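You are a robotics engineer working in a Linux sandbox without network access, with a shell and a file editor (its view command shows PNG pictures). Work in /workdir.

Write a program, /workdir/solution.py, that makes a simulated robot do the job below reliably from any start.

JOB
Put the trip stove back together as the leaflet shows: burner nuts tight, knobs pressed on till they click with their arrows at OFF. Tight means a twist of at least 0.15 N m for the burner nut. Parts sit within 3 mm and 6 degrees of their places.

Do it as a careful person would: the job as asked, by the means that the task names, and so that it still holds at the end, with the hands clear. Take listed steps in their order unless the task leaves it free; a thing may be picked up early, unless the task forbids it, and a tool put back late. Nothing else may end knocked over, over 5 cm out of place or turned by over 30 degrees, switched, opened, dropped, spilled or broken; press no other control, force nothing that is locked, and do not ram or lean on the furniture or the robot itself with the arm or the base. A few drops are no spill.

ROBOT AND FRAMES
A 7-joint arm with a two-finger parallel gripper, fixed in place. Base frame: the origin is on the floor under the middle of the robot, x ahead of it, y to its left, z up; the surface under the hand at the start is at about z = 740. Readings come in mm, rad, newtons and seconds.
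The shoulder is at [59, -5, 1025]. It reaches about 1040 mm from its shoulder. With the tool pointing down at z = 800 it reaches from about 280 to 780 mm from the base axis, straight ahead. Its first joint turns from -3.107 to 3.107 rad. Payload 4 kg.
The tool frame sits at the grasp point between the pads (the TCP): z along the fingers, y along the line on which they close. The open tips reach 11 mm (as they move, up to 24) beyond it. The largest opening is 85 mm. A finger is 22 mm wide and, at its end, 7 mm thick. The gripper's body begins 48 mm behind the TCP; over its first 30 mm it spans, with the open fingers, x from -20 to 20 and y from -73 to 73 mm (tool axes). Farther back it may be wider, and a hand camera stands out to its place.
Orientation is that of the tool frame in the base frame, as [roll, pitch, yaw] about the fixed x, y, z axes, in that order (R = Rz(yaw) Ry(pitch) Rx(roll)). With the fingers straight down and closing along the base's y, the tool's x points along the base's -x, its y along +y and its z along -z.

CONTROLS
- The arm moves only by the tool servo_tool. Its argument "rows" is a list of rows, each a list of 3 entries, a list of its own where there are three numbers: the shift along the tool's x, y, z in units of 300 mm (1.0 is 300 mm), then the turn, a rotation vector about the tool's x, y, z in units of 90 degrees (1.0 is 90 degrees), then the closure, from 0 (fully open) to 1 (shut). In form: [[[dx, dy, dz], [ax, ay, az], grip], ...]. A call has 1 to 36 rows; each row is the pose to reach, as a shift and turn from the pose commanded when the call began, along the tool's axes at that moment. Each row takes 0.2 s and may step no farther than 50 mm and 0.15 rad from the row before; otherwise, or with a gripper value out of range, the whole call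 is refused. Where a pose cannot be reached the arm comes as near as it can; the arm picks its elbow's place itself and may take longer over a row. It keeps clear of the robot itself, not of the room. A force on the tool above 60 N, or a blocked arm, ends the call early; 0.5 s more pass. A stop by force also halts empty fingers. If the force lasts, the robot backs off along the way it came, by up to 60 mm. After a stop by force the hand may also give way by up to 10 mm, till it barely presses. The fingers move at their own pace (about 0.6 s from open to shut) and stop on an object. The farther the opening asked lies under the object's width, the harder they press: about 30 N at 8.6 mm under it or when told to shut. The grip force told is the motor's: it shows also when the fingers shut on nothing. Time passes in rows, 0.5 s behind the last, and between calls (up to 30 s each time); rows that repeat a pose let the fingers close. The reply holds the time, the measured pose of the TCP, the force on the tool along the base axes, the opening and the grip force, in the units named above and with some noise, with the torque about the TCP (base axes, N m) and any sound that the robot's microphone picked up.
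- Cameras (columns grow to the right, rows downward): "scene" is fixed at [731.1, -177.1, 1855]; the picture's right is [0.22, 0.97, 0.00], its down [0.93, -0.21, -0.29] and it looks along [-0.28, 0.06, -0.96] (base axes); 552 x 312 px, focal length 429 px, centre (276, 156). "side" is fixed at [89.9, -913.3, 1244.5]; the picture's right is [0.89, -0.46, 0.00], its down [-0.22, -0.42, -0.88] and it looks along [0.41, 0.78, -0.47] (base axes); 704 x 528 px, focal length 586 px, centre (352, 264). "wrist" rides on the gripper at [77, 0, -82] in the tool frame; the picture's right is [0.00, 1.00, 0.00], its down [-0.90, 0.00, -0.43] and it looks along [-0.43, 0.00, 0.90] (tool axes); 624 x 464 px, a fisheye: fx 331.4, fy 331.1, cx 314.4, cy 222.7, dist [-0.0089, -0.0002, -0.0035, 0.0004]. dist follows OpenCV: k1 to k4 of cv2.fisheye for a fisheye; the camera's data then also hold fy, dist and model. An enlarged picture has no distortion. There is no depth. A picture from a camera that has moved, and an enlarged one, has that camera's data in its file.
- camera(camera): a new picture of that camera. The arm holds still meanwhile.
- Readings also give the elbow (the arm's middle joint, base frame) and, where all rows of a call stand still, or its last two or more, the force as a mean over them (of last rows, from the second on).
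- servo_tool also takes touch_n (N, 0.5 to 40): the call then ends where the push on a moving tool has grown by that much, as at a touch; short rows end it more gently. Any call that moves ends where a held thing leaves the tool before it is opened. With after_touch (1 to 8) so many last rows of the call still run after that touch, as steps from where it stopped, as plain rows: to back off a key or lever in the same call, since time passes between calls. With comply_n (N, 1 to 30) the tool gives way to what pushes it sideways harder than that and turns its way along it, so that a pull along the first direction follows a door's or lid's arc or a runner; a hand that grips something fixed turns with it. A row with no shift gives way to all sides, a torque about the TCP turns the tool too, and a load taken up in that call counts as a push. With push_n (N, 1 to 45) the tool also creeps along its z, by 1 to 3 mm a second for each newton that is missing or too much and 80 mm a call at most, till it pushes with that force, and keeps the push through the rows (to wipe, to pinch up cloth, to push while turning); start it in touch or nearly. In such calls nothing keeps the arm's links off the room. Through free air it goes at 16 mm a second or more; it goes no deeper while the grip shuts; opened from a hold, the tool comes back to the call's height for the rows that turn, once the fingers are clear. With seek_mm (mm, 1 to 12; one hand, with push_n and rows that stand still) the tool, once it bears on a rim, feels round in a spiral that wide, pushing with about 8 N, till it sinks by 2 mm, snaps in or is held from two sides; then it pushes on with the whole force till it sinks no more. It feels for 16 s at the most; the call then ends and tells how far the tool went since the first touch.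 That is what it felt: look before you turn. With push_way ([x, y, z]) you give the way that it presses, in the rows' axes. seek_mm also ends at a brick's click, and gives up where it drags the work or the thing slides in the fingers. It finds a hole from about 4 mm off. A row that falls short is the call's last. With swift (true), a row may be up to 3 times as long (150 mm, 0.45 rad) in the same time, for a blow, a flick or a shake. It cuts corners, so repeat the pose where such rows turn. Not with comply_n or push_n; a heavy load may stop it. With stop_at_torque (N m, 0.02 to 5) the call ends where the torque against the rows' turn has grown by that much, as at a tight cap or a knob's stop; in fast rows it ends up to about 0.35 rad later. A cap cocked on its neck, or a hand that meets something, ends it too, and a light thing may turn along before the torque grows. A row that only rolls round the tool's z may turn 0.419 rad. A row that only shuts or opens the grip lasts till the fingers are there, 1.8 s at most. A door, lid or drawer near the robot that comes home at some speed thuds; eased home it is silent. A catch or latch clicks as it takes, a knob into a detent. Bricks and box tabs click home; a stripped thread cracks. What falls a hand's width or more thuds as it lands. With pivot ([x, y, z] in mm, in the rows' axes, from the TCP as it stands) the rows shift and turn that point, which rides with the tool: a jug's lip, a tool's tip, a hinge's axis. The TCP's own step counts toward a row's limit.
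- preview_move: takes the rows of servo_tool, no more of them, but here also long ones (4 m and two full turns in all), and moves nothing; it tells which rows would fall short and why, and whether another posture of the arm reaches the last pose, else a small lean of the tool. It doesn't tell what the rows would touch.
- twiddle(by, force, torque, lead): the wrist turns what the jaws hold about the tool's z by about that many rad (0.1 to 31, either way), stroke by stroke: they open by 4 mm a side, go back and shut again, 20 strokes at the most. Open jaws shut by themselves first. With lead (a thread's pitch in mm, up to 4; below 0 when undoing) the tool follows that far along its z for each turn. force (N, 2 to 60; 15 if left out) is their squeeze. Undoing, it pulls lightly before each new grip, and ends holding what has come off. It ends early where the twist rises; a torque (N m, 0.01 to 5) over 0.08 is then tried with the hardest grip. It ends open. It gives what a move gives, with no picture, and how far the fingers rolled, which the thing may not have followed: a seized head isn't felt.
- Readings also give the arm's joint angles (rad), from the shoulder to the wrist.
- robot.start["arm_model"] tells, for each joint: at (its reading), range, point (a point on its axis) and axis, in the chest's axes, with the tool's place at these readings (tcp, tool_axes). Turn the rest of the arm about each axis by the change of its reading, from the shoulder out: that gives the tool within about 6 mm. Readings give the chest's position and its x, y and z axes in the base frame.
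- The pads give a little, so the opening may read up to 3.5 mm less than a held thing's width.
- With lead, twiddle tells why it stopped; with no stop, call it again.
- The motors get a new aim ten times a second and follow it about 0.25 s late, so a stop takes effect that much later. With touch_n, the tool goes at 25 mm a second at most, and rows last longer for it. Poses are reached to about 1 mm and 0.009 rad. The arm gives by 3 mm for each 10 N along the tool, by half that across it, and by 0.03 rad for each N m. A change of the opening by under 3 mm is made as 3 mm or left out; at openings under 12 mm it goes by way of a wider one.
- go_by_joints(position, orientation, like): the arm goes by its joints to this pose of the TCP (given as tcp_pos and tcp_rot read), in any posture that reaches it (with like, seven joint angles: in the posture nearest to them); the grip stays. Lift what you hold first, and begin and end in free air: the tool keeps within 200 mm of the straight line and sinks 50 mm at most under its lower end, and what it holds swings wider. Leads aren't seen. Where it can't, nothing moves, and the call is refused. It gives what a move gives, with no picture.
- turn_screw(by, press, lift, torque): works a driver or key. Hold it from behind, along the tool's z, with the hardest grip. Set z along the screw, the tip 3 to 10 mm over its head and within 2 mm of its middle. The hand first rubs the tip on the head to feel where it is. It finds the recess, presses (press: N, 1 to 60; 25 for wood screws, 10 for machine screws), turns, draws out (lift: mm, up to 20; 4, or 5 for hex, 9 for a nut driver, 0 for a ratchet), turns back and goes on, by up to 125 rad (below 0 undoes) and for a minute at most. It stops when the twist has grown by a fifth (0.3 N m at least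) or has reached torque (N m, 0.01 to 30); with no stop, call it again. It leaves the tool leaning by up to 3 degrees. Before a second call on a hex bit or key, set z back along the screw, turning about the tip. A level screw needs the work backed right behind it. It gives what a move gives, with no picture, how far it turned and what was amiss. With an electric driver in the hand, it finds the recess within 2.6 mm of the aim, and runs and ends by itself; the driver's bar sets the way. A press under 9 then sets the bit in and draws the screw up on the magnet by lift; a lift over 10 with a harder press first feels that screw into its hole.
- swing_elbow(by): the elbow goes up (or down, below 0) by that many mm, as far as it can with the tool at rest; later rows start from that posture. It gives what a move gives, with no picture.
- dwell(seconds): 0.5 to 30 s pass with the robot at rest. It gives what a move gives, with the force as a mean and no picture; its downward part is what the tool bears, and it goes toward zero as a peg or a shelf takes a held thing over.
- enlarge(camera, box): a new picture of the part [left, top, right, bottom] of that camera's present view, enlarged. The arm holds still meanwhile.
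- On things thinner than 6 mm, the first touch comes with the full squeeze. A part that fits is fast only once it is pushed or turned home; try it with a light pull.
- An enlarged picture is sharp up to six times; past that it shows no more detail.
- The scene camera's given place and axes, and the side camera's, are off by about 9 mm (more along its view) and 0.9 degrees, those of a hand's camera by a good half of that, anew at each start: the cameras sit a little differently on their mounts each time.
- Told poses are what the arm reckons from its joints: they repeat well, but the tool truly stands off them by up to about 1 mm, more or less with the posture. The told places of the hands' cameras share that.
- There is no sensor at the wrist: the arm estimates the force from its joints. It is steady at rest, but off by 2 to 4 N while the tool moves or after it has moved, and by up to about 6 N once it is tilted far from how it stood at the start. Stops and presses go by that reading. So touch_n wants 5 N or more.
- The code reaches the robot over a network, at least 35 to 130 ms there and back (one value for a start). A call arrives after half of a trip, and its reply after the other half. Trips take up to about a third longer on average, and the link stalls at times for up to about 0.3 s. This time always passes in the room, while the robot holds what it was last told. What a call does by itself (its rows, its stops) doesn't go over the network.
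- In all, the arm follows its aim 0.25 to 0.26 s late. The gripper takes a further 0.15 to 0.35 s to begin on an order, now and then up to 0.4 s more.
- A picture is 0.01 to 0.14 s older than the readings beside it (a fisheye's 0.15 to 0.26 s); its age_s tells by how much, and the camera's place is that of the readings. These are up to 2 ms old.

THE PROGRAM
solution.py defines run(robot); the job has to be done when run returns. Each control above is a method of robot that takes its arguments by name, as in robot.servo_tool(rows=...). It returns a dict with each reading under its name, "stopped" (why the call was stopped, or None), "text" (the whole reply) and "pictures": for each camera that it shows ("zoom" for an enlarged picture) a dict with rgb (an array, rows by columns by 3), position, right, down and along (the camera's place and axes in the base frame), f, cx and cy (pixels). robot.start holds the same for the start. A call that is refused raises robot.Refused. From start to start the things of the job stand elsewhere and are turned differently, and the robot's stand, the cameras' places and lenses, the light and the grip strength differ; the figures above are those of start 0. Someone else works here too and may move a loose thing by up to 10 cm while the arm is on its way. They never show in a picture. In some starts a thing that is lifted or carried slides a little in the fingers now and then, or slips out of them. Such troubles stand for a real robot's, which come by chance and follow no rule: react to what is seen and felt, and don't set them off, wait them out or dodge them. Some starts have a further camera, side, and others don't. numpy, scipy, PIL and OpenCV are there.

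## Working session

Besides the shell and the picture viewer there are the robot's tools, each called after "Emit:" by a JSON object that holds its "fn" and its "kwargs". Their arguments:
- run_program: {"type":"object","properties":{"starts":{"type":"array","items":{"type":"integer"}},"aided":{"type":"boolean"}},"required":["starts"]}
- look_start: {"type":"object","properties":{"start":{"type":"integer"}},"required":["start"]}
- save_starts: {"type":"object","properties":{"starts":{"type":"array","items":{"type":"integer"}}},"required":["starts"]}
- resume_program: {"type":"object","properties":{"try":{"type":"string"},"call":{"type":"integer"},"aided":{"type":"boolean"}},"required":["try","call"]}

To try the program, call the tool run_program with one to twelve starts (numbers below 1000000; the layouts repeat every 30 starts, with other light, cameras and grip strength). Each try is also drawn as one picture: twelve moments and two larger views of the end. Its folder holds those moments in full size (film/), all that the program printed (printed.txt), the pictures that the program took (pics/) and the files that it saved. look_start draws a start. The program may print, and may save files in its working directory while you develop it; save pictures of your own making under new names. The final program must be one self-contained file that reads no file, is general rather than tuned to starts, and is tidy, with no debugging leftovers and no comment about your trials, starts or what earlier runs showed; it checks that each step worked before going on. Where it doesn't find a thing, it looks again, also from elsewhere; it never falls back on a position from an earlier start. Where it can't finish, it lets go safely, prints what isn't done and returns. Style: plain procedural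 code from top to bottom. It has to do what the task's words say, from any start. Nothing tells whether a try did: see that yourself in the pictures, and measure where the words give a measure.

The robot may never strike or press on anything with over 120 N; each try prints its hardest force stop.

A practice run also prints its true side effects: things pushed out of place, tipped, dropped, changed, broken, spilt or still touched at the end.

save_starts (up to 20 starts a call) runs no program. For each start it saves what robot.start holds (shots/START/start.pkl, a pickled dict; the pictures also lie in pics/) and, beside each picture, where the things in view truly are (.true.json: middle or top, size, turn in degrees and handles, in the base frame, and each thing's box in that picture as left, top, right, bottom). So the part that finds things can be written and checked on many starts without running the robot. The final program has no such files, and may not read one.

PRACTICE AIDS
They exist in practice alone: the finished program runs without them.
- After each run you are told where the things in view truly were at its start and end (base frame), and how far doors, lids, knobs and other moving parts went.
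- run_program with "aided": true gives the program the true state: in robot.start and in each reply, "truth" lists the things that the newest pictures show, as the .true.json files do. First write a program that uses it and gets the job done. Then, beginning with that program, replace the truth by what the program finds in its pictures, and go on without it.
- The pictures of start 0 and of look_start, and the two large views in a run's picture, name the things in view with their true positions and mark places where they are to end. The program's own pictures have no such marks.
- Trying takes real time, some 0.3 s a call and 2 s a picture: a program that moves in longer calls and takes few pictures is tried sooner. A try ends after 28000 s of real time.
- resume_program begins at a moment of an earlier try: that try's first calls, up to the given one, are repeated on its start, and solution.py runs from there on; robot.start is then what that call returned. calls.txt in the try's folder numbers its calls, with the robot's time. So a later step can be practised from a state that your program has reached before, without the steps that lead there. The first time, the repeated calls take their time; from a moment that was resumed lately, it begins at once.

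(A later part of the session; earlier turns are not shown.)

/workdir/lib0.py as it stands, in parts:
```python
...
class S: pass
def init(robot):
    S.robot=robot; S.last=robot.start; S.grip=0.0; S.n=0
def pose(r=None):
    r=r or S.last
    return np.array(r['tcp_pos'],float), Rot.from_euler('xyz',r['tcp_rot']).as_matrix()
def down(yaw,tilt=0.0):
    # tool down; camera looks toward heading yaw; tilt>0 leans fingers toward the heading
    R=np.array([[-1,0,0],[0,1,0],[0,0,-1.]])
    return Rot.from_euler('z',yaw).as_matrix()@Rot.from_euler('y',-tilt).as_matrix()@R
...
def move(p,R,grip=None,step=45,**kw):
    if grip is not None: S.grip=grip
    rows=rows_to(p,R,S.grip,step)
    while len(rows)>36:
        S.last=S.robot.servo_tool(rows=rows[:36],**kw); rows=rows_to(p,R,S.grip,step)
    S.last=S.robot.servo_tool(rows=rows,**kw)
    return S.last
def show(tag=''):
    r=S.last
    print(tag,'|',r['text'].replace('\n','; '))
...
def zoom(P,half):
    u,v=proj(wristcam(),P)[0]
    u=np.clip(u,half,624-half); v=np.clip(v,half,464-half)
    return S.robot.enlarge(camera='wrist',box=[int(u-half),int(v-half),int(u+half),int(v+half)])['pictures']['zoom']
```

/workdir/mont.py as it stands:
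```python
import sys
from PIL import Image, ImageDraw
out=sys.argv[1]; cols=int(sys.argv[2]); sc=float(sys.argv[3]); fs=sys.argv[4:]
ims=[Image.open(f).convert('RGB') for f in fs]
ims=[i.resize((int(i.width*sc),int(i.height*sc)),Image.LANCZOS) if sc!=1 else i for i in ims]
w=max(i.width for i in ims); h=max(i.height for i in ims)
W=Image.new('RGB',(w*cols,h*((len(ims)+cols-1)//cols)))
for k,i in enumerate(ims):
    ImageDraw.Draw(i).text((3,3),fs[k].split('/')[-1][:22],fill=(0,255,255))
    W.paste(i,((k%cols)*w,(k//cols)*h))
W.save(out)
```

```bash
cd /workdir; cat runs/004_start0/printed.txt; P=runs/004_start0/pics; ls $P/*.png | xargs -n1 basename | tr '\n' ' '; python3 - <<'E'
from PIL import Image
P='/workdir/runs/004_start0/pics/'
W=Image.new('RGB',(520*3,520*3))
for k in range(9):
    i=Image.open(P+f'{k+3:03d}_zoom.png').resize((520,520))
    W.paste(i,((k%3)*520,(k//3)*520))
W=W.rotate(180).point(lambda v:min(255,int(v*1.4)))
W.save('/workdir/v/a.png')
E
```

```text
 | t: 1.4; tcp_pos: [500.1, -59.5, 1049.7]; tcp_rot: [-3.14, 0.446, 3.138]; ft_force: [1.1, -0.4, 0.5]; moment: [0.12, -0.02, -0.16]; grip_width: 85.2; grip_force: 0.0; joint angles: [0.283, 0.037, 0.499, 1.916, -0.155, 0.759, -2.845]; elbow: [80.0, -1.0, 1445.0]; joints allow a turn about the tool's z of: [0.175, -5.934]; chest position: [0.1, -0.1, 1024.9]; chest axes: [[1.0, 0.0, 0.0], [0.0, 1.0, 0.0], [0.0, 0.0, 1.0]]
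 | t: 4.4; tcp_pos: [479.6, -108.5, 1050.6]; tcp_rot: [3.138, -0.295, -3.134]; ft_force: [1.8, -2.6, 0.3]; moment: [0.22, 0.26, -0.07]; grip_width: 85.2; grip_force: 0.1; joint angles: [0.086, 0.548, 0.545, 1.201, -0.155, 1.733, -2.71]; elbow: [282.0, 13.2, 1382.0]; joints allow a turn about the tool's z of: [0.873, -6.283]; chest position: [0.1, -0.1, 1024.9]; chest axes: [[1.0, 0.0, 0.0], [0.0, 1.0, 0.0], [0.0, 0.0, 1.0]]
 | t: 6.3; tcp_pos: [399.9, -200.4, 899.5]; tcp_rot: [-3.138, -0.202, 3.14]; ft_force: [2.5, -0.9, -0.6]; moment: [0.01, 0.32, -0.12]; grip_width: 85.2; grip_force: 0.1; joint angles: [-0.08, 0.534, 0.565, 1.747, -0.178, 1.107, -2.445]; elbow: [275.9, -23.9, 1385.0]; joints allow a turn about the tool's z of: [1.571, -6.283]; chest position: [0.1, -0.1, 1024.9]; chest axes: [[1.0, 0.0, 0.0], [0.0, 1.0, 0.0], [0.0, 0.0, 1.0]]
 | t: 8.3; tcp_pos: [400.0, -19.7, 900.3]; tcp_rot: [3.142, -0.197, 3.14]; ft_force: [0.5, -1.8, 1.1]; moment: [0.16, -0.05, -0.2]; grip_width: 85.2; grip_force: 0.0; joint angles: [0.318, 0.429, 0.504, 1.902, -0.194, 1.065, -2.864]; elbow: [231.1, 50.0, 1406.0]; joints allow a turn about the tool's z of: [1.222, -6.283]; chest position: [0.1, -0.1, 1024.9]; chest axes: [[1.0, 0.0001, 0.0], [-0.0001, 1.0, 0.0], [0.0, 0.0, 1.0]]
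 | t: 11.6; tcp_pos: [419.9, 200.7, 830.4]; tcp_rot: [3.138, -0.002, 3.136]; ft_force: [1.6, -1.8, 1.7]; moment: [0.23, 0.08, -0.17]; grip_width: 85.2; grip_force: 0.1; joint angles: [1.232, 0.813, 1.161, 1.957, -0.904, 1.019, -2.782]; elbow: [172.1, 288.8, 1310.0]; joints allow a turn about the tool's z of: [0.524, -6.283]; chest position: [0.1, -0.1, 1024.9]; chest axes: [[1.0, 0.0, 0.0], [0.0, 1.0, 0.0], [0.0, 0.0, 1.0]]
 | t: 13.0; tcp_pos: [540.0, 189.8, 828.8]; tcp_rot: [-3.14, -0.009, -3.136]; ft_force: [1.1, -1.3, -0.5]; moment: [-0.04, 0.15, -0.07]; grip_width: 85.2; grip_force: 0.1; joint angles: [0.953, 0.953, 1.082, 1.574, -0.888, 1.183, -2.817]; elbow: [268.1, 277.0, 1264.0]; joints allow a turn about the tool's z of: [0.349, -6.283]; chest position: [0.1, -0.1, 1024.9]; chest axes: [[1.0, 0.0, 0.0], [0.0, 1.0, 0.0], [0.0, 0.0, 1.0]]
 | t: 15.6; tcp_pos: [330.6, 337.6, 799.7]; tcp_rot: [3.14, 0.007, 3.14]; ft_force: [0.1, -1.3, -0.3]; moment: [0.09, -0.06, -0.1]; grip_width: 85.2; grip_force: 0.1; joint angles: [1.635, 0.998, 1.262, 1.918, -1.087, 1.126, -3.061]; elbow: [47.1, 356.9, 1247.9]; joints allow a turn about the tool's z of: [0.0, -6.283]; chest position: [0.1, -0.1, 1024.9]; chest axes: [[1.0, 0.0, 0.0], [0.0, 1.0, 0.0], [0.0, 0.0, 1.0]]
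 | t: 17.8; tcp_pos: [303.5, 394.0, 800.0]; tcp_rot: [3.14, 0.003, -3.141]; ft_force: [0.6, -1.2, 0.4]; moment: [0.28, -0.04, -0.18]; grip_width: 85.2; grip_force: 0.0; joint angles: [1.735, 1.592, 1.916, 1.812, -1.51, 1.908, -3.061]; elbow: [5.0, 417.0, 1009.9]; out of reach, approached as far as the arm can: row 3 (row 3: joint 7 at its end (1 is at the shoulder); short by 31.0 mm and 0.0 rad); joints allow a turn about the tool's z of: [0.0, -6.109]; chest position: [0.1, -0.1, 1024.9]; chest axes: [[1.0, 0.0, 0.0], [0.0, 1.0, 0.0], [0.0, 0.0, 1.0]]
 | t: 20.1; tcp_pos: [268.8, 70.4, 850.1]; tcp_rot: [3.131, 0.003, 3.142]; ft_force: [1.1, -1.2, 0.5]; moment: [0.2, 0.14, -0.15]; grip_width: 85.2; grip_force: 0.1; joint angles: [1.325, 1.073, 1.991, 2.515, -0.96, 1.401, -1.899]; elbow: [165.0, 358.0, 1220.1]; joints allow a turn about the tool's z of: [1.571, -6.283]; chest position: [0.1, 0.0, 1024.9]; chest axes: [[1.0, 0.0, 0.0], [0.0, 1.0, -0.0001], [0.0, 0.0001, 1.0]]
 | t: 26.0; tcp_pos: [254.4, -57.3, 851.5]; tcp_rot: [-3.135, -0.003, -3.14]; ft_force: [1.8, -1.0, 0.2]; moment: [0.04, 0.39, -0.25]; grip_width: 85.2; grip_force: 0.1; joint angles: [-0.356, 0.148, -0.084, 2.525, 0.045, 0.471, -2.908]; elbow: [116.0, -26.1, 1440.9]; joints allow a turn about the tool's z of: [0.175, -6.283]; chest position: [0.1, -0.1, 1024.9]; chest axes: [[1.0, 0.0, 0.0], [0.0, 1.0, 0.0], [0.0, 0.0, 1.0]]
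000_scene.png 000_side.png 000_wrist.png 002_wrist.png 003_zoom.png 004_zoom.png 005_zoom.png 006_zoom.png 007_zoom.png 008_zoom.png 009_zoom.png 010_zoom.png 011_zoom.png 013_wrist.png 014_zoom.png 017_wrist.png 018_zoom.png 019_zoom.png 021_zoom.png 025_wrist.png 026_zoom.png 028_wrist.png 030_wrist.png 031_zoom.png 034_zoom.png 036_wrist.png 039_zoom.png 
```

View /workdir/v/a.png

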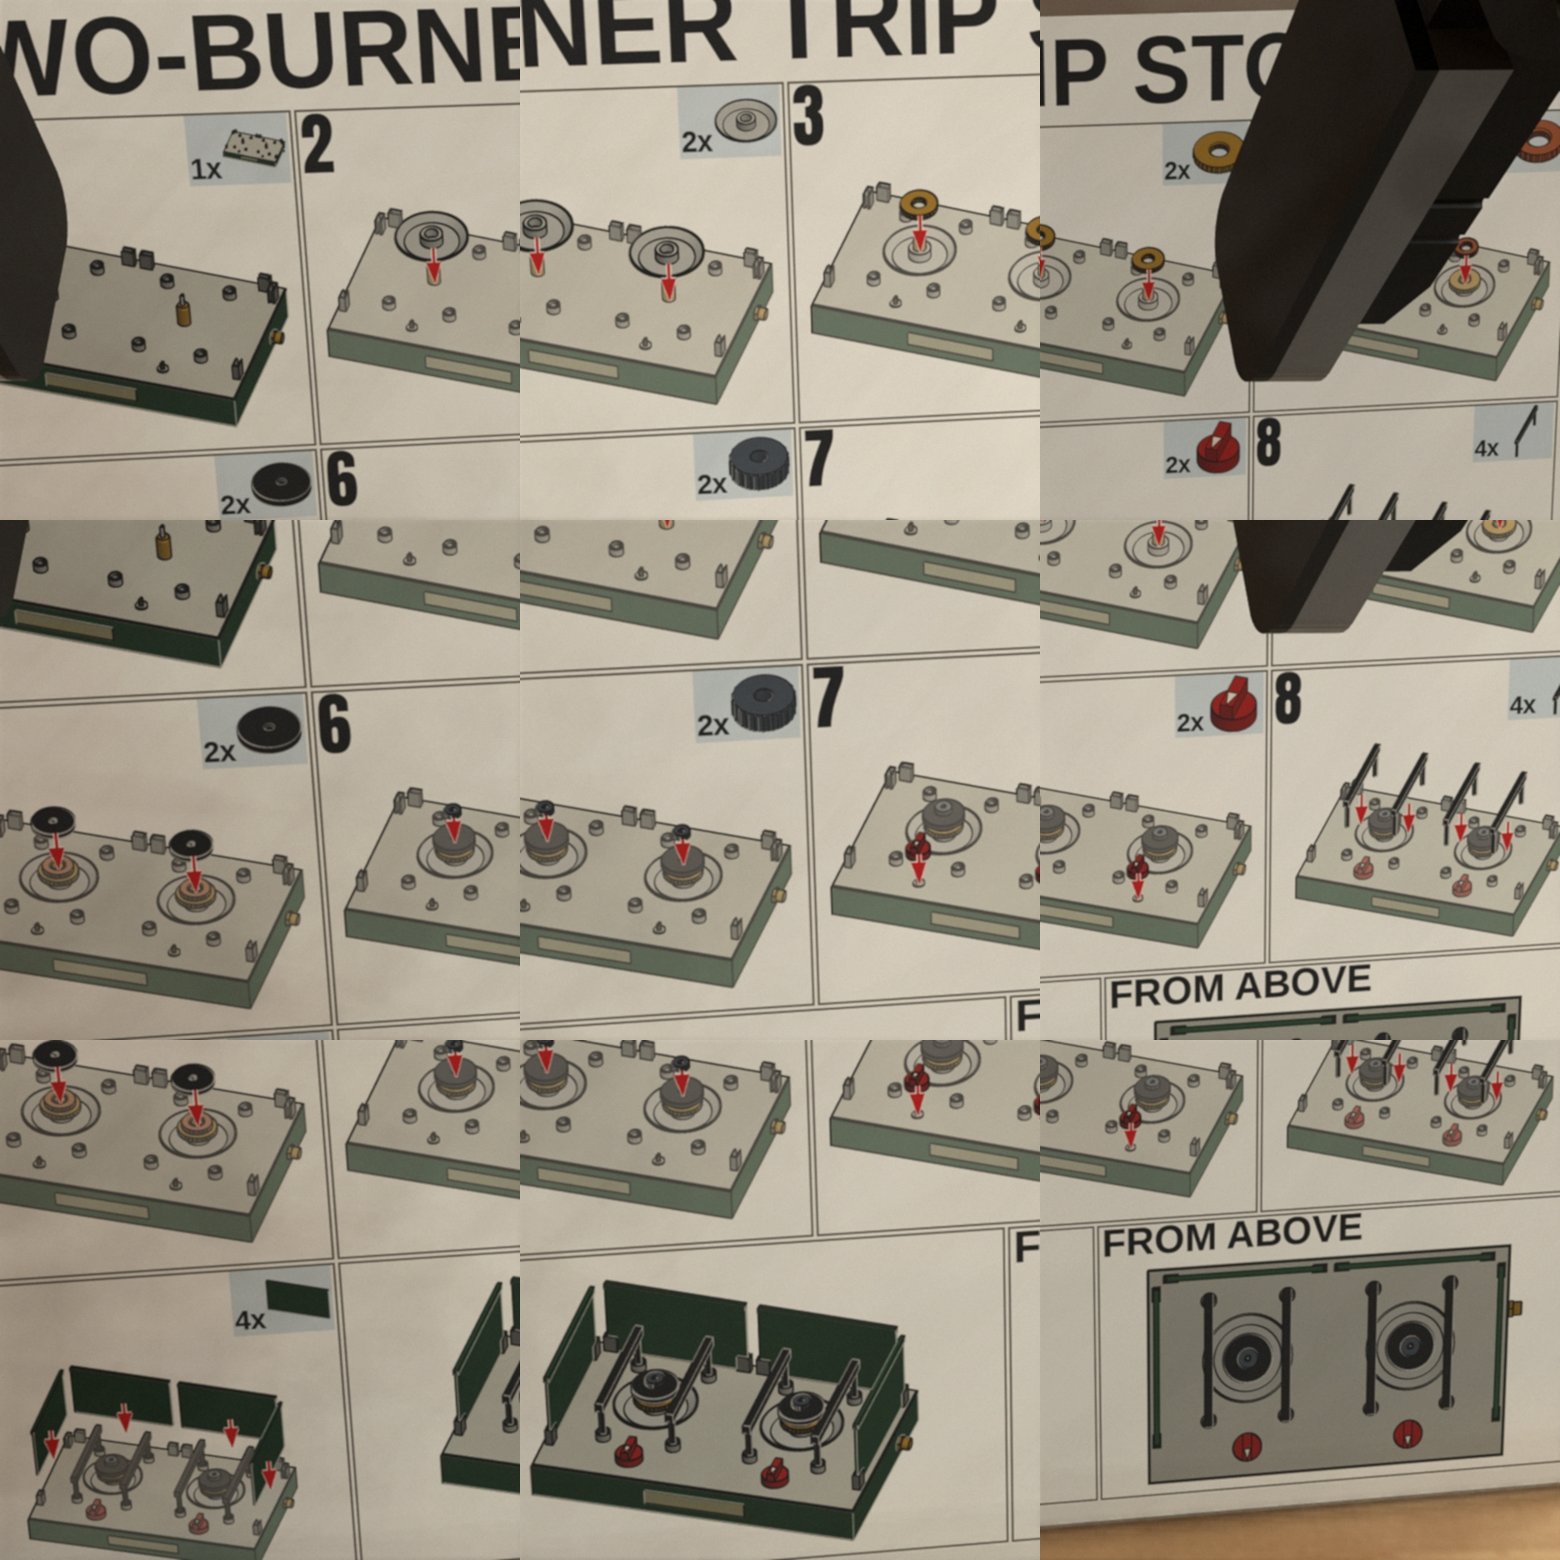

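```bash
cd /workdir; P=runs/004_start0/pics; python3 mont.py v/a.png 2 1 $P/013_wrist.png $P/014_zoom.png $P/017_wrist.png $P/018_zoom.png $P/019_zoom.png $P/021_zoom.png; python3 mont.py v/b.png 3 0.9 $P/025_wrist.png $P/026_zoom.png $P/028_wrist.png $P/030_wrist.png $P/031_zoom.png $P/034_zoom.png $P/036_wrist.png $P/039_zoom.png
```

```text
(no output)
```

View /workdir/v/a.png

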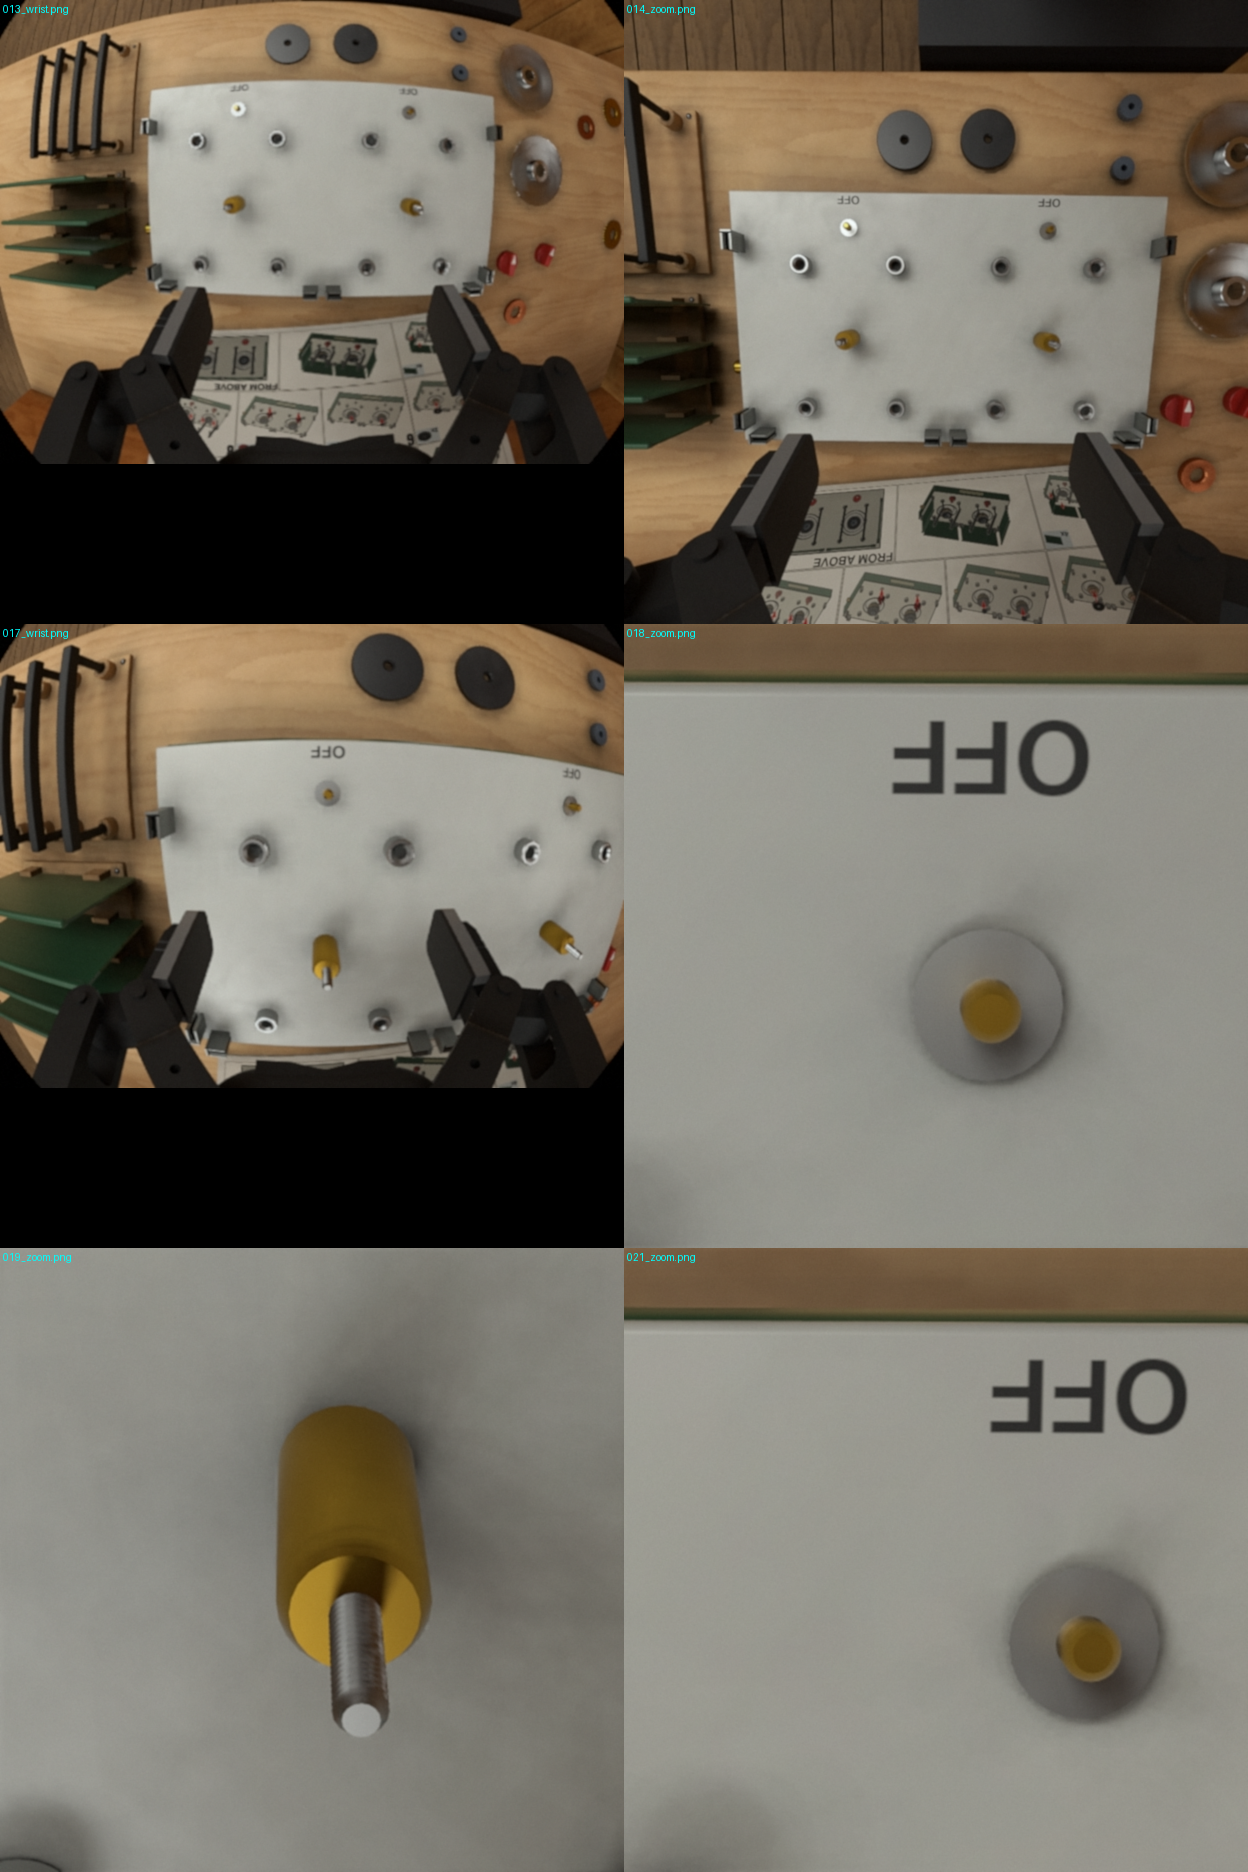

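View /workdir/v/b.png

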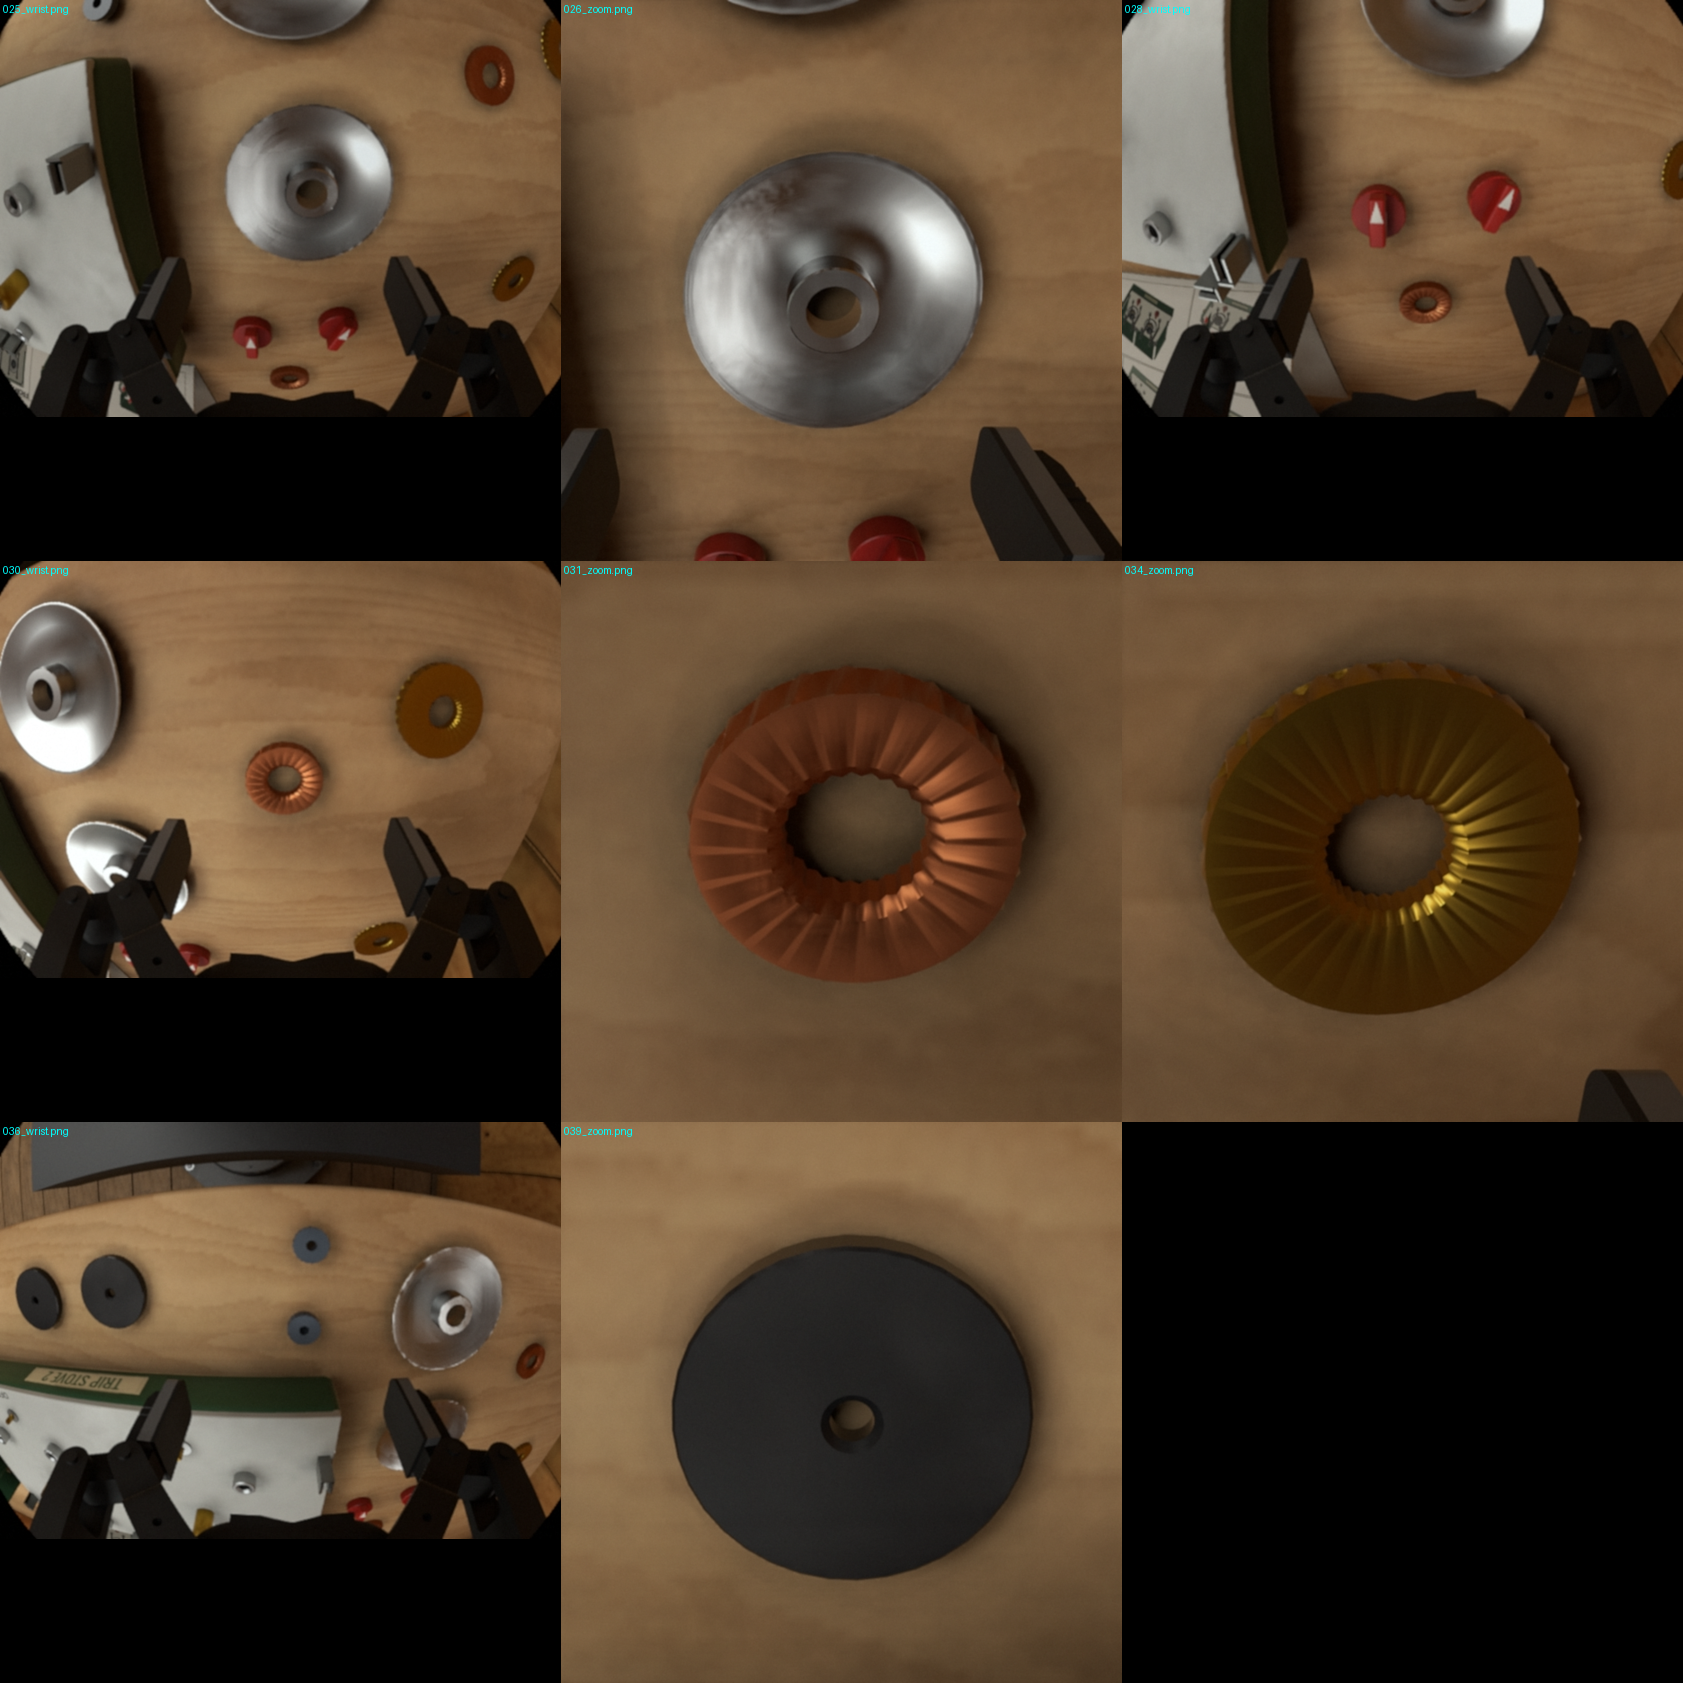

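```bash
cd /workdir; cat >> lib0.py <<'E'
def vh(pose_,tag):
    p,R=pose(); print(tag,'err',np.round(p-pose_[0],2),np.round(Rot.from_matrix(R@pose_[1].T).as_rotvec()*1000,1),'F',S.last['ft_force'],'t',S.last['t'],'q',S.last['joint angles'],S.last['stopped'] or '')
def look_at(P,yaw,dist,elev):
    # pose whose camera axis passes through P at given distance and elevation (rad above horizontal)
    tilt=np.pi/2-elev-0.446
    R=down(yaw,tilt); a=R@np.array([-0.431,0,0.902])
    return np.array(P)-dist*a-R@np.array([77,0,-82.]),R
LOG=[]
def shot(P,half):
    z=zoom(P,half); LOG.append((dict(S.last),z)); return z
E
cat > e3.py <<'E'
def run(robot):
    init(robot)
    h=np.pi/2
    move([450,-110,1000],down(h)); show()
    r=robot.swing_elbow(by=200); S.last=r; show()
    T=(np.array([450,-110,900.]),down(h))
    for k in range(5):
        move(*T); vh(T,'rep')
    for d in ([.3,0,0],[.3,0,0],[.3,0,0],[-.3,0,0],[-.3,0,0],[-.3,0,0],[0,.3,0],[0,.3,0],[0,-.3,0],[0,-.3,0],[0,0,.3],[0,0,.3],[0,0,-.3],[0,0,-.3],[2,0,0],[-2,0,0],[0,2,0],[0,-2,0],[0,0,20],[0,0,-20]):
        S.last=robot.servo_tool(rows=[[list(np.array(d)/300),[0,0,0],0]]); vh(T,str(d))
    S.last=robot.dwell(seconds=2); vh(T,'dwell')
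    for g in (0,.2,.35,.5,.65,.8,1):
        move([450,-110,830],down(h),grip=g); move([450,-110,830],down(h),grip=g)
        shot([450,-110,820],200)
        move([450,-110,780],down(h),step=5,touch_n=6); show('touch %.2f'%g)
        S.last=robot.dwell(seconds=1); print(S.last['tcp_pos'],S.last['ft_force'],S.last['grip_width'])
        move([450,-110,830],down(h))
    S.grip=0
    C=np.array([445,-100,790.])
    for yaw in (0.7,1.57,2.4,3.14,3.9,4.7):
        T=look_at(C,yaw,330,1.25); 
        if yaw==0.7: move([450,-110,1000],down(h))
        move(*T); move(*T); vh(T,'view')
        shot(C,230)
        shot(C+[0,100,0],130); shot(C+[0,-100,0],130)
    pickle.dump(LOG,open('log.pkl','wb'))
E
cat lib0.py e3.py > solution.py
```

```text
(no output)
```

Emit:
{"fn": "run_program", "kwargs": {"starts": [0], "aided": true}}

```text
start 0: the program ran to its end; ended at 88 s after 101 calls; force stops 0; side effects: none; picture: runs/005_start0/film.png
truly, at the start (base frame, mm): trip stove middle [445.0, -108.0, 792.0], turned -91.0 degrees; drip pan middle [270.0, 202.0, 748.0], turned -94.0 degrees; brass flame ring middle [509.0, 430.0, 744.0], turned -61.0 degrees; copper simmer ring middle [329.0, 337.0, 744.0], turned 71.0 degrees; copper simmer ring middle [628.0, 204.0, 744.0], turned -11.0 degrees; black burner plate middle [254.0, -57.0, 744.0], turned -88.0 degrees; brass flame ring middle [289.0, 422.0, 744.0], turned -12.0 degrees; black burner plate middle [256.0, -145.0, 744.0], turned 19.0 degrees; drip pan middle [410.0, 215.0, 748.0], turned -163.0 degrees; iron grate bar middle [310.0, -382.0, 779.0], turned -90.0 degrees; iron grate bar middle [310.0, -424.0, 779.0], turned -90.0 degrees; green windscreen middle [471.0, -450.0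, 802.0], turned -90.0 degrees; green windscreen middle [425.0, -450.0, 802.0], turned -90.0 degrees; iron grate bar middle [310.0, -466.0, 779.0], turned -90.0 degrees; iron grate bar middle [310.0, -508.0, 779.0], turned -90.0 degrees; green windscreen middle [551.0, -450.0, 802.0], turned -90.0 degrees
truly, at the end (base frame, mm): trip stove middle [445.0, -108.0, 792.0], turned -91.0 degrees; drip pan middle [270.0, 202.0, 748.0], turned -94.0 degrees; brass flame ring middle [509.0, 430.0, 744.0], turned -61.0 degrees; copper simmer ring middle [329.0, 337.0, 744.0], turned 71.0 degrees; copper simmer ring middle [628.0, 204.0, 744.0], turned -11.0 degrees; black burner plate middle [254.0, -57.0, 744.0], turned -88.0 degrees; brass flame ring middle [289.0, 422.0, 744.0], turned -12.0 degrees; black burner plate middle [256.0, -145.0, 744.0], turned 19.0 degrees; drip pan middle [410.0, 215.0, 748.0], turned -163.0 degrees; iron grate bar middle [310.0, -382.0, 779.0], turned -90.0 degrees; iron grate bar middle [310.0, -424.0, 779.0], turned -90.0 degrees; green windscreen middle [471.0, -450.0, 802.0], turned -90.0 degrees; green windscreen middle [425.0, -450.0, 802.0], turned -90.0 degrees; iron grate bar middle [310.0, -466.0, 779.0], turned -90.0 degrees; iron grate bar middle [310.0, -508.0, 779.0], turned -90.0 degrees; green windscreen middle [551.0, -450.0, 802.0], turned -90.0 degrees
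: 30.5; grip_force: 0.4; joint angles: [-0.124, 0.555, 0.222, 1.97, -0.206, 0.634, -1.094]; elbow: [281.0, -32.9, 1381.9]; joints allow a turn about the tool's z of: [2.793, -5.411]; chest position: [0.1, -0.1, 1024.9]; chest axes: [[1.0, 0.0, 0.0], [0.0, 1.0, 0.0], [0.0, 0.0, 1.0]]; stopped in row 4: the force on the tool changed by as much as was asked; the commanded pose now lies on the row's line, as far along as the tool got
[450.5, -110.1, 818.6] [0.1, -2.2, 1.5] 30.5
touch 0.80 | t: 60.8; tcp_pos: [450.8, -110.1, 819.2]; tcp_rot: [-3.137, 0.004, -1.572]; ft_force: [0.1, -0.7, 2.4]; moment: [0.15, -0.07, 0.02]; grip_width: 17.2; grip_force: 0.5; joint angles: [-0.12, 0.553, 0.225, 1.97, -0.208, 0.634, -1.093]; elbow: [280.1, -32.0, 1381.9]; joints allow a turn about the tool's z of: [2.793, -5.411]; chest position: [0.1, -0.1, 1024.9]; chest axes: [[1.0, 0.0, 0.0], [0.0, 1.0, 0.0], [0.0, 0.0, 1.0]]; stopped in row 4: the force on the tool changed by as much as was asked; the commanded pose now lies on the row's line, as far along as the tool got
[450.9, -110.1, 819.3] [0.2, -0.8, 1.6] 17.2
touch 1.00 | t: 66.8; tcp_pos: [449.5, -110.1, 818.6]; tcp_rot: [3.138, 0.002, -1.567]; ft_force: [0.4, -1.5, 2.0]; moment: [0.09, -0.03, -0.14]; grip_width: 0.0; grip_force: 20.6; joint angles: [-0.115, 0.557, 0.23, 1.967, -0.204, 0.644, -1.093]; elbow: [282.0, -31.1, 1381.0]; joints allow a turn about the tool's z of: [2.793, -5.411]; chest position: [0.1, -0.1, 1024.9]; chest axes: [[1.0, 0.0, 0.0], [0.0, 1.0, 0.0], [0.0, 0.0, 1.0]]; stopped in row 5: the force on the tool changed by as much as was asked; the commanded pose now lies on the row's line, as far along as the tool got
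[449.7, -110.1, 818.7] [0.4, -1.5, 1.1] 0.0
view err [ 0.4   0.04 -0.52] [ 2.2  2.9 -0.9] F [2.0, -2.3, 0.1] t 73.3 q [0.119, 0.265, 0.483, 1.698, -0.014, 1.272, -2.082] 
view err [0.03 0.89 0.28] [ 3.2 -1.6 -2.2] F [2.1, -2.5, 0.5] t 76.3 q [0.01, 0.251, 0.34, 1.698, 0.035, 1.168, -1.269] 
view err [-0.06  0.32 -0.72] [-0.1 -2.4 -3.2] F [0.0, -1.6, 1.4] t 79.2 q [-0.105, 0.246, 0.19, 1.7, 0.01, 1.086, -0.461] 
view err [ 0.11 -0.34  0.18] [-0.6 -0.8 -5.5] F [0.7, -0.6, 1.8] t 82.0 q [-0.22, 0.248, 0.051, 1.693, -0.051, 1.08, 0.281] 
view err [ 0.07  0.41 -0.32] [ 1.7  0.5 -2.2] F [1.1, -0.7, 1.1] t 84.8 q [-0.332, 0.255, -0.093, 1.688, -0.093, 1.136, 1.035] 
view err [-0.27 -0.59 -0.32] [-0.2  1.6 -1.2] F [2.4, -1.5, -0.1] t 87.7 q [-0.436, 0.264, -0.227, 1.681, -0.068, 1.232, 1.798]
```

```bash
cd /workdir; ls runs; ls runs/005_start0; cut -c1-330 runs/005_start0/printed.txt
```

```text
003_start0
004_start0
005_start0
calls.txt
film
film.png
log.pkl
pics
printed.txt
solution.py
 | t: 3.0; tcp_pos: [450.4, -109.9, 1000.1]; tcp_rot: [3.14, -0.002, -1.571]; ft_force: [1.6, -1.1, 1.8]; moment: [0.29, 0.05, -0.13]; grip_width: 85.2; grip_force: 0.0; joint angles: [-0.079, 0.278, 0.257, 1.691, -0.072, 1.183, -1.218]; elbow: [176.0, -15.0, 1429.0]; joints allow a turn about the tool's z of: [2.967, -4.538]; c
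 | t: 3.9; tcp_pos: [450.3, -110.0, 999.8]; tcp_rot: [3.14, -0.002, -1.574]; ft_force: [1.6, -1.4, 1.6]; moment: [0.31, 0.04, -0.09]; grip_width: 85.2; grip_force: 0.2; joint angles: [-0.079, 0.278, 0.258, 1.693, -0.073, 1.183, -1.22]; elbow: [176.0, -15.0, 1429.0]; out of reach, approached as far as the arm can: row 1; chest po
rep err [-0.2 -0.3 -0.2] [-2.  -0.4  4.8] F [1.3, -1.1, 1.2] t 5.1 q [-0.098, 0.405, 0.241, 1.874, -0.12, 0.876, -1.168] 
rep err [-0.4  0.2  0. ] [ 3.  -3.6 -2.2] F [1.9, -1.7, 0.7] t 5.9 q [-0.103, 0.401, 0.241, 1.878, -0.127, 0.874, -1.166] 
rep err [0.8 0.2 0.1] [ 3.  -1.6 -2.2] F [1.9, -1.6, 0.8] t 6.7 q [-0.103, 0.403, 0.241, 1.874, -0.127, 0.876, -1.166] 
rep err [-0.4  0.3 -0.1] [-6.  -0.6 -0.2] F [1.6, -1.7, 0.9] t 7.4 q [-0.093, 0.401, 0.244, 1.88, -0.117, 0.873, -1.176] 
rep err [ 0.3  0.2 -0.1] [3.  3.6 4.8] F [1.0, -2.6, 0.2] t 8.2 q [-0.101, 0.407, 0.241, 1.869, -0.124, 0.885, -1.162] 
[0.3, 0, 0] err [ 0. -1.  0.] [2.  3.6 4.8] F [1.2, -2.3, 0.2] t 9.1 q [-0.103, 0.407, 0.241, 1.869, -0.124, 0.883, -1.161] 
[0.3, 0, 0] err [ 0.  -0.9 -0.1] [2.  3.6 4.8] F [1.2, -2.3, 0.3] t 9.8 q [-0.103, 0.407, 0.241, 1.869, -0.124, 0.883, -1.161] 
[0.3, 0, 0] err [ 0.  -0.9 -0.1] [2.  3.6 4.8] F [1.4, -2.1, 0.2] t 10.6 q [-0.103, 0.407, 0.241, 1.869, -0.124, 0.883, -1.161] 
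[-0.3, 0, 0] err [ 0.  -0.9 -0.1] [2.  3.6 4.8] F [1.2, -2.3, 0.1] t 11.4 q [-0.103, 0.407, 0.241, 1.869, -0.124, 0.883, -1.161] 
[-0.3, 0, 0] err [ 0.  -0.9 -0.1] [2.  3.6 4.8] F [1.3, -2.2, 0.2] t 12.2 q [-0.103, 0.407, 0.241, 1.869, -0.124, 0.883, -1.161] 
[-0.3, 0, 0] err [ 0.3  0.2 -0.1] [2.  3.6 4.8] F [1.4, -1.8, -0.1] t 12.9 q [-0.101, 0.407, 0.241, 1.869, -0.124, 0.883, -1.164] 
[0, 0.3, 0] err [0.3 0.1 0. ] [2.  3.6 4.8] F [1.4, -1.9, -0.2] t 13.7 q [-0.101, 0.407, 0.241, 1.869, -0.124, 0.883, -1.162] 
[0, 0.3, 0] err [-0.7  0.2 -0.2] [2.  3.6 4.8] F [2.9, -1.3, 0.1] t 14.5 q [-0.101, 0.405, 0.241, 1.873, -0.124, 0.881, -1.162] 
[0, -0.3, 0] err [-0.7  0.1 -0.1] [2.  3.6 4.8] F [3.0, -1.4, 0.0] t 15.2 q [-0.101, 0.405, 0.241, 1.873, -0.124, 0.881, -1.162] 
[0, -0.3, 0] err [0.2 0.  0.1] [2.  3.6 4.8] F [3.4, -1.7, -0.2] t 16.0 q [-0.101, 0.407, 0.241, 1.869, -0.124, 0.883, -1.162] 
[0, 0, 0.3] err [0.2 0.  0.1] [2.  3.6 4.8] F [3.4, -1.9, -0.1] t 16.8 q [-0.101, 0.407, 0.241, 1.869, -0.124, 0.883, -1.162] 
[0, 0, 0.3] err [0.2 0.  0.2] [2.  3.6 4.8] F [3.3, -1.9, -0.2] t 17.6 q [-0.101, 0.407, 0.241, 1.869, -0.124, 0.883, -1.162] 
[0, 0, -0.3] err [0.2 0.  0.1] [2.  3.6 4.8] F [3.4, -1.9, -0.2] t 18.3 q [-0.101, 0.407, 0.241, 1.869, -0.124, 0.883, -1.162] 
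[0, 0, -0.3] err [0.2 0.  0.1] [2.  3.6 4.8] F [3.4, -1.8, -0.2] t 19.1 q [-0.101, 0.407, 0.241, 1.869, -0.124, 0.883, -1.162] 
[2, 0, 0] err [-0.1 -2.2  0.1] [2.  3.6 4.8] F [2.9, -1.1, 0.0] t 19.9 q [-0.106, 0.407, 0.241, 1.869, -0.124, 0.883, -1.157] 
[-2, 0, 0] err [0.2 0.1 0.2] [2.  3.6 4.8] F [2.7, -2.8, 0.0] t 20.7 q [-0.101, 0.407, 0.241, 1.869, -0.124, 0.883, -1.164] 
[0, 2, 0] err [-2.  -0.7  0.1] [2.  3.6 4.8] F [3.1, -2.0, -0.3] t 21.4 q [-0.103, 0.403, 0.241, 1.876, -0.124, 0.88, -1.161] 
[0, -2, 0] err [0.5 0.2 0.2] [2.  3.6 4.8] F [2.1, -1.8, 0.2] t 22.2 q [-0.101, 0.407, 0.241, 1.869, -0.124, 0.885, -1.164] 
[0, 0, 20] err [  0.1   0.1 -19.5] [2.  5.6 4.8] F [0.2, -1.4, 1.1] t 23.0 q [-0.106, 0.44, 0.236, 1.897, -0.136, 0.826, -1.152] 
[0, 0, -20] err [-0.1  0.1  0.4] [2.  1.6 4.8] F [1.1, -1.2, 0.9] t 23.8 q [-0.099, 0.405, 0.244, 1.873, -0.126, 0.881, -1.162] 
dwell err [-0.1  0.1  0. ] [2.  3.6 4.8] F [1.2, -1.3, 0.9] t 26.3 q [-0.099, 0.407, 0.244, 1.871, -0.126, 0.883, -1.161] 
touch 0.00 | t: 30.2; tcp_pos: [450.3, -109.7, 805.8]; tcp_rot: [-3.141, 0.0, -1.565]; ft_force: [0.8, -1.4, 0.8]; moment: [0.18, -0.04, -0.13]; grip_width: 85.2; grip_force: 0.2; joint angles: [-0.134, 0.583, 0.201, 1.979, -0.197, 0.599, -1.098]; elbow: [289.8, -37.0, 1375.2]; joints allow a turn about the tool's z of: [2.793, 
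[450.4, -109.7, 805.8] [1.1, -1.4, 0.7] 85.2
touch 0.20 | t: 36.6; tcp_pos: [450.3, -109.5, 811.7]; tcp_rot: [-3.138, 0.0, -1.566]; ft_force: [0.4, -2.9, 1.6]; moment: [0.31, -0.13, 0.02]; grip_width: 68.5; grip_force: 0.1; joint angles: [-0.129, 0.567, 0.208, 1.977, -0.197, 0.611, -1.1]; elbow: [285.0, -35.0, 1379.1]; joints allow a turn about the tool's z of: [2.793, -5.
[450.3, -109.4, 811.8] [0.2, -2.8, 1.2] 68.5
touch 0.35 | t: 42.8; tcp_pos: [450.1, -109.4, 814.7]; tcp_rot: [-3.138, 0.0, -1.566]; ft_force: [2.2, -1.7, 1.5]; moment: [0.09, 0.29, -0.22]; grip_width: 55.2; grip_force: 0.2; joint angles: [-0.124, 0.562, 0.215, 1.974, -0.197, 0.621, -1.1]; elbow: [283.0, -32.9, 1380.0]; joints allow a turn about the tool's z of: [2.793, -5.
[450.1, -109.4, 814.8] [2.1, -1.8, 0.9] 55.2
touch 0.50 | t: 48.8; tcp_pos: [449.5, -110.4, 817.2]; tcp_rot: [-3.138, 0.003, -1.574]; ft_force: [0.1, -1.3, 2.8]; moment: [0.17, 0.07, -0.03]; grip_width: 42.5; grip_force: 0.3; joint angles: [-0.127, 0.557, 0.218, 1.974, -0.204, 0.628, -1.096]; elbow: [281.0, -33.7, 1380.9]; joints allow a turn about the tool's z of: [2.793,
[449.8, -110.5, 817.3] [0.7, -1.8, 2.0] 42.5
touch 0.65 | t: 54.7; tcp_pos: [450.2, -110.1, 818.5]; tcp_rot: [-3.138, 0.003, -1.574]; ft_force: [-0.4, -2.0, 2.3]; moment: [0.33, -0.01, -0.01]; grip_width: 30.5; grip_force: 0.4; joint angles: [-0.124, 0.555, 0.222, 1.97, -0.206, 0.634, -1.094]; elbow: [281.0, -32.9, 1381.9]; joints allow a turn about the tool's z of: [2.793
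[450.5, -110.1, 818.6] [0.1, -2.2, 1.5] 30.5
touch 0.80 | t: 60.8; tcp_pos: [450.8, -110.1, 819.2]; tcp_rot: [-3.137, 0.004, -1.572]; ft_force: [0.1, -0.7, 2.4]; moment: [0.15, -0.07, 0.02]; grip_width: 17.2; grip_force: 0.5; joint angles: [-0.12, 0.553, 0.225, 1.97, -0.208, 0.634, -1.093]; elbow: [280.1, -32.0, 1381.9]; joints allow a turn about the tool's z of: [2.793, -
[450.9, -110.1, 819.3] [0.2, -0.8, 1.6] 17.2
touch 1.00 | t: 66.8; tcp_pos: [449.5, -110.1, 818.6]; tcp_rot: [3.138, 0.002, -1.567]; ft_force: [0.4, -1.5, 2.0]; moment: [0.09, -0.03, -0.14]; grip_width: 0.0; grip_force: 20.6; joint angles: [-0.115, 0.557, 0.23, 1.967, -0.204, 0.644, -1.093]; elbow: [282.0, -31.1, 1381.0]; joints allow a turn about the tool's z of: [2.793, 
[449.7, -110.1, 818.7] [0.4, -1.5, 1.1] 0.0
view err [ 0.4   0.04 -0.52] [ 2.2  2.9 -0.9] F [2.0, -2.3, 0.1] t 73.3 q [0.119, 0.265, 0.483, 1.698, -0.014, 1.272, -2.082] 
view err [0.03 0.89 0.28] [ 3.2 -1.6 -2.2] F [2.1, -2.5, 0.5] t 76.3 q [0.01, 0.251, 0.34, 1.698, 0.035, 1.168, -1.269] 
view err [-0.06  0.32 -0.72] [-0.1 -2.4 -3.2] F [0.0, -1.6, 1.4] t 79.2 q [-0.105, 0.246, 0.19, 1.7, 0.01, 1.086, -0.461] 
view err [ 0.11 -0.34  0.18] [-0.6 -0.8 -5.5] F [0.7, -0.6, 1.8] t 82.0 q [-0.22, 0.248, 0.051, 1.693, -0.051, 1.08, 0.281] 
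view err [ 0.07  0.41 -0.32] [ 1.7  0.5 -2.2] F [1.1, -0.7, 1.1] t 84.8 q [-0.332, 0.255, -0.093, 1.688, -0.093, 1.136, 1.035] 
view err [-0.27 -0.59 -0.32] [-0.2  1.6 -1.2] F [2.4, -1.5, -0.1] t 87.7 q [-0.436, 0.264, -0.227, 1.681, -0.068, 1.232, 1.798] 
```

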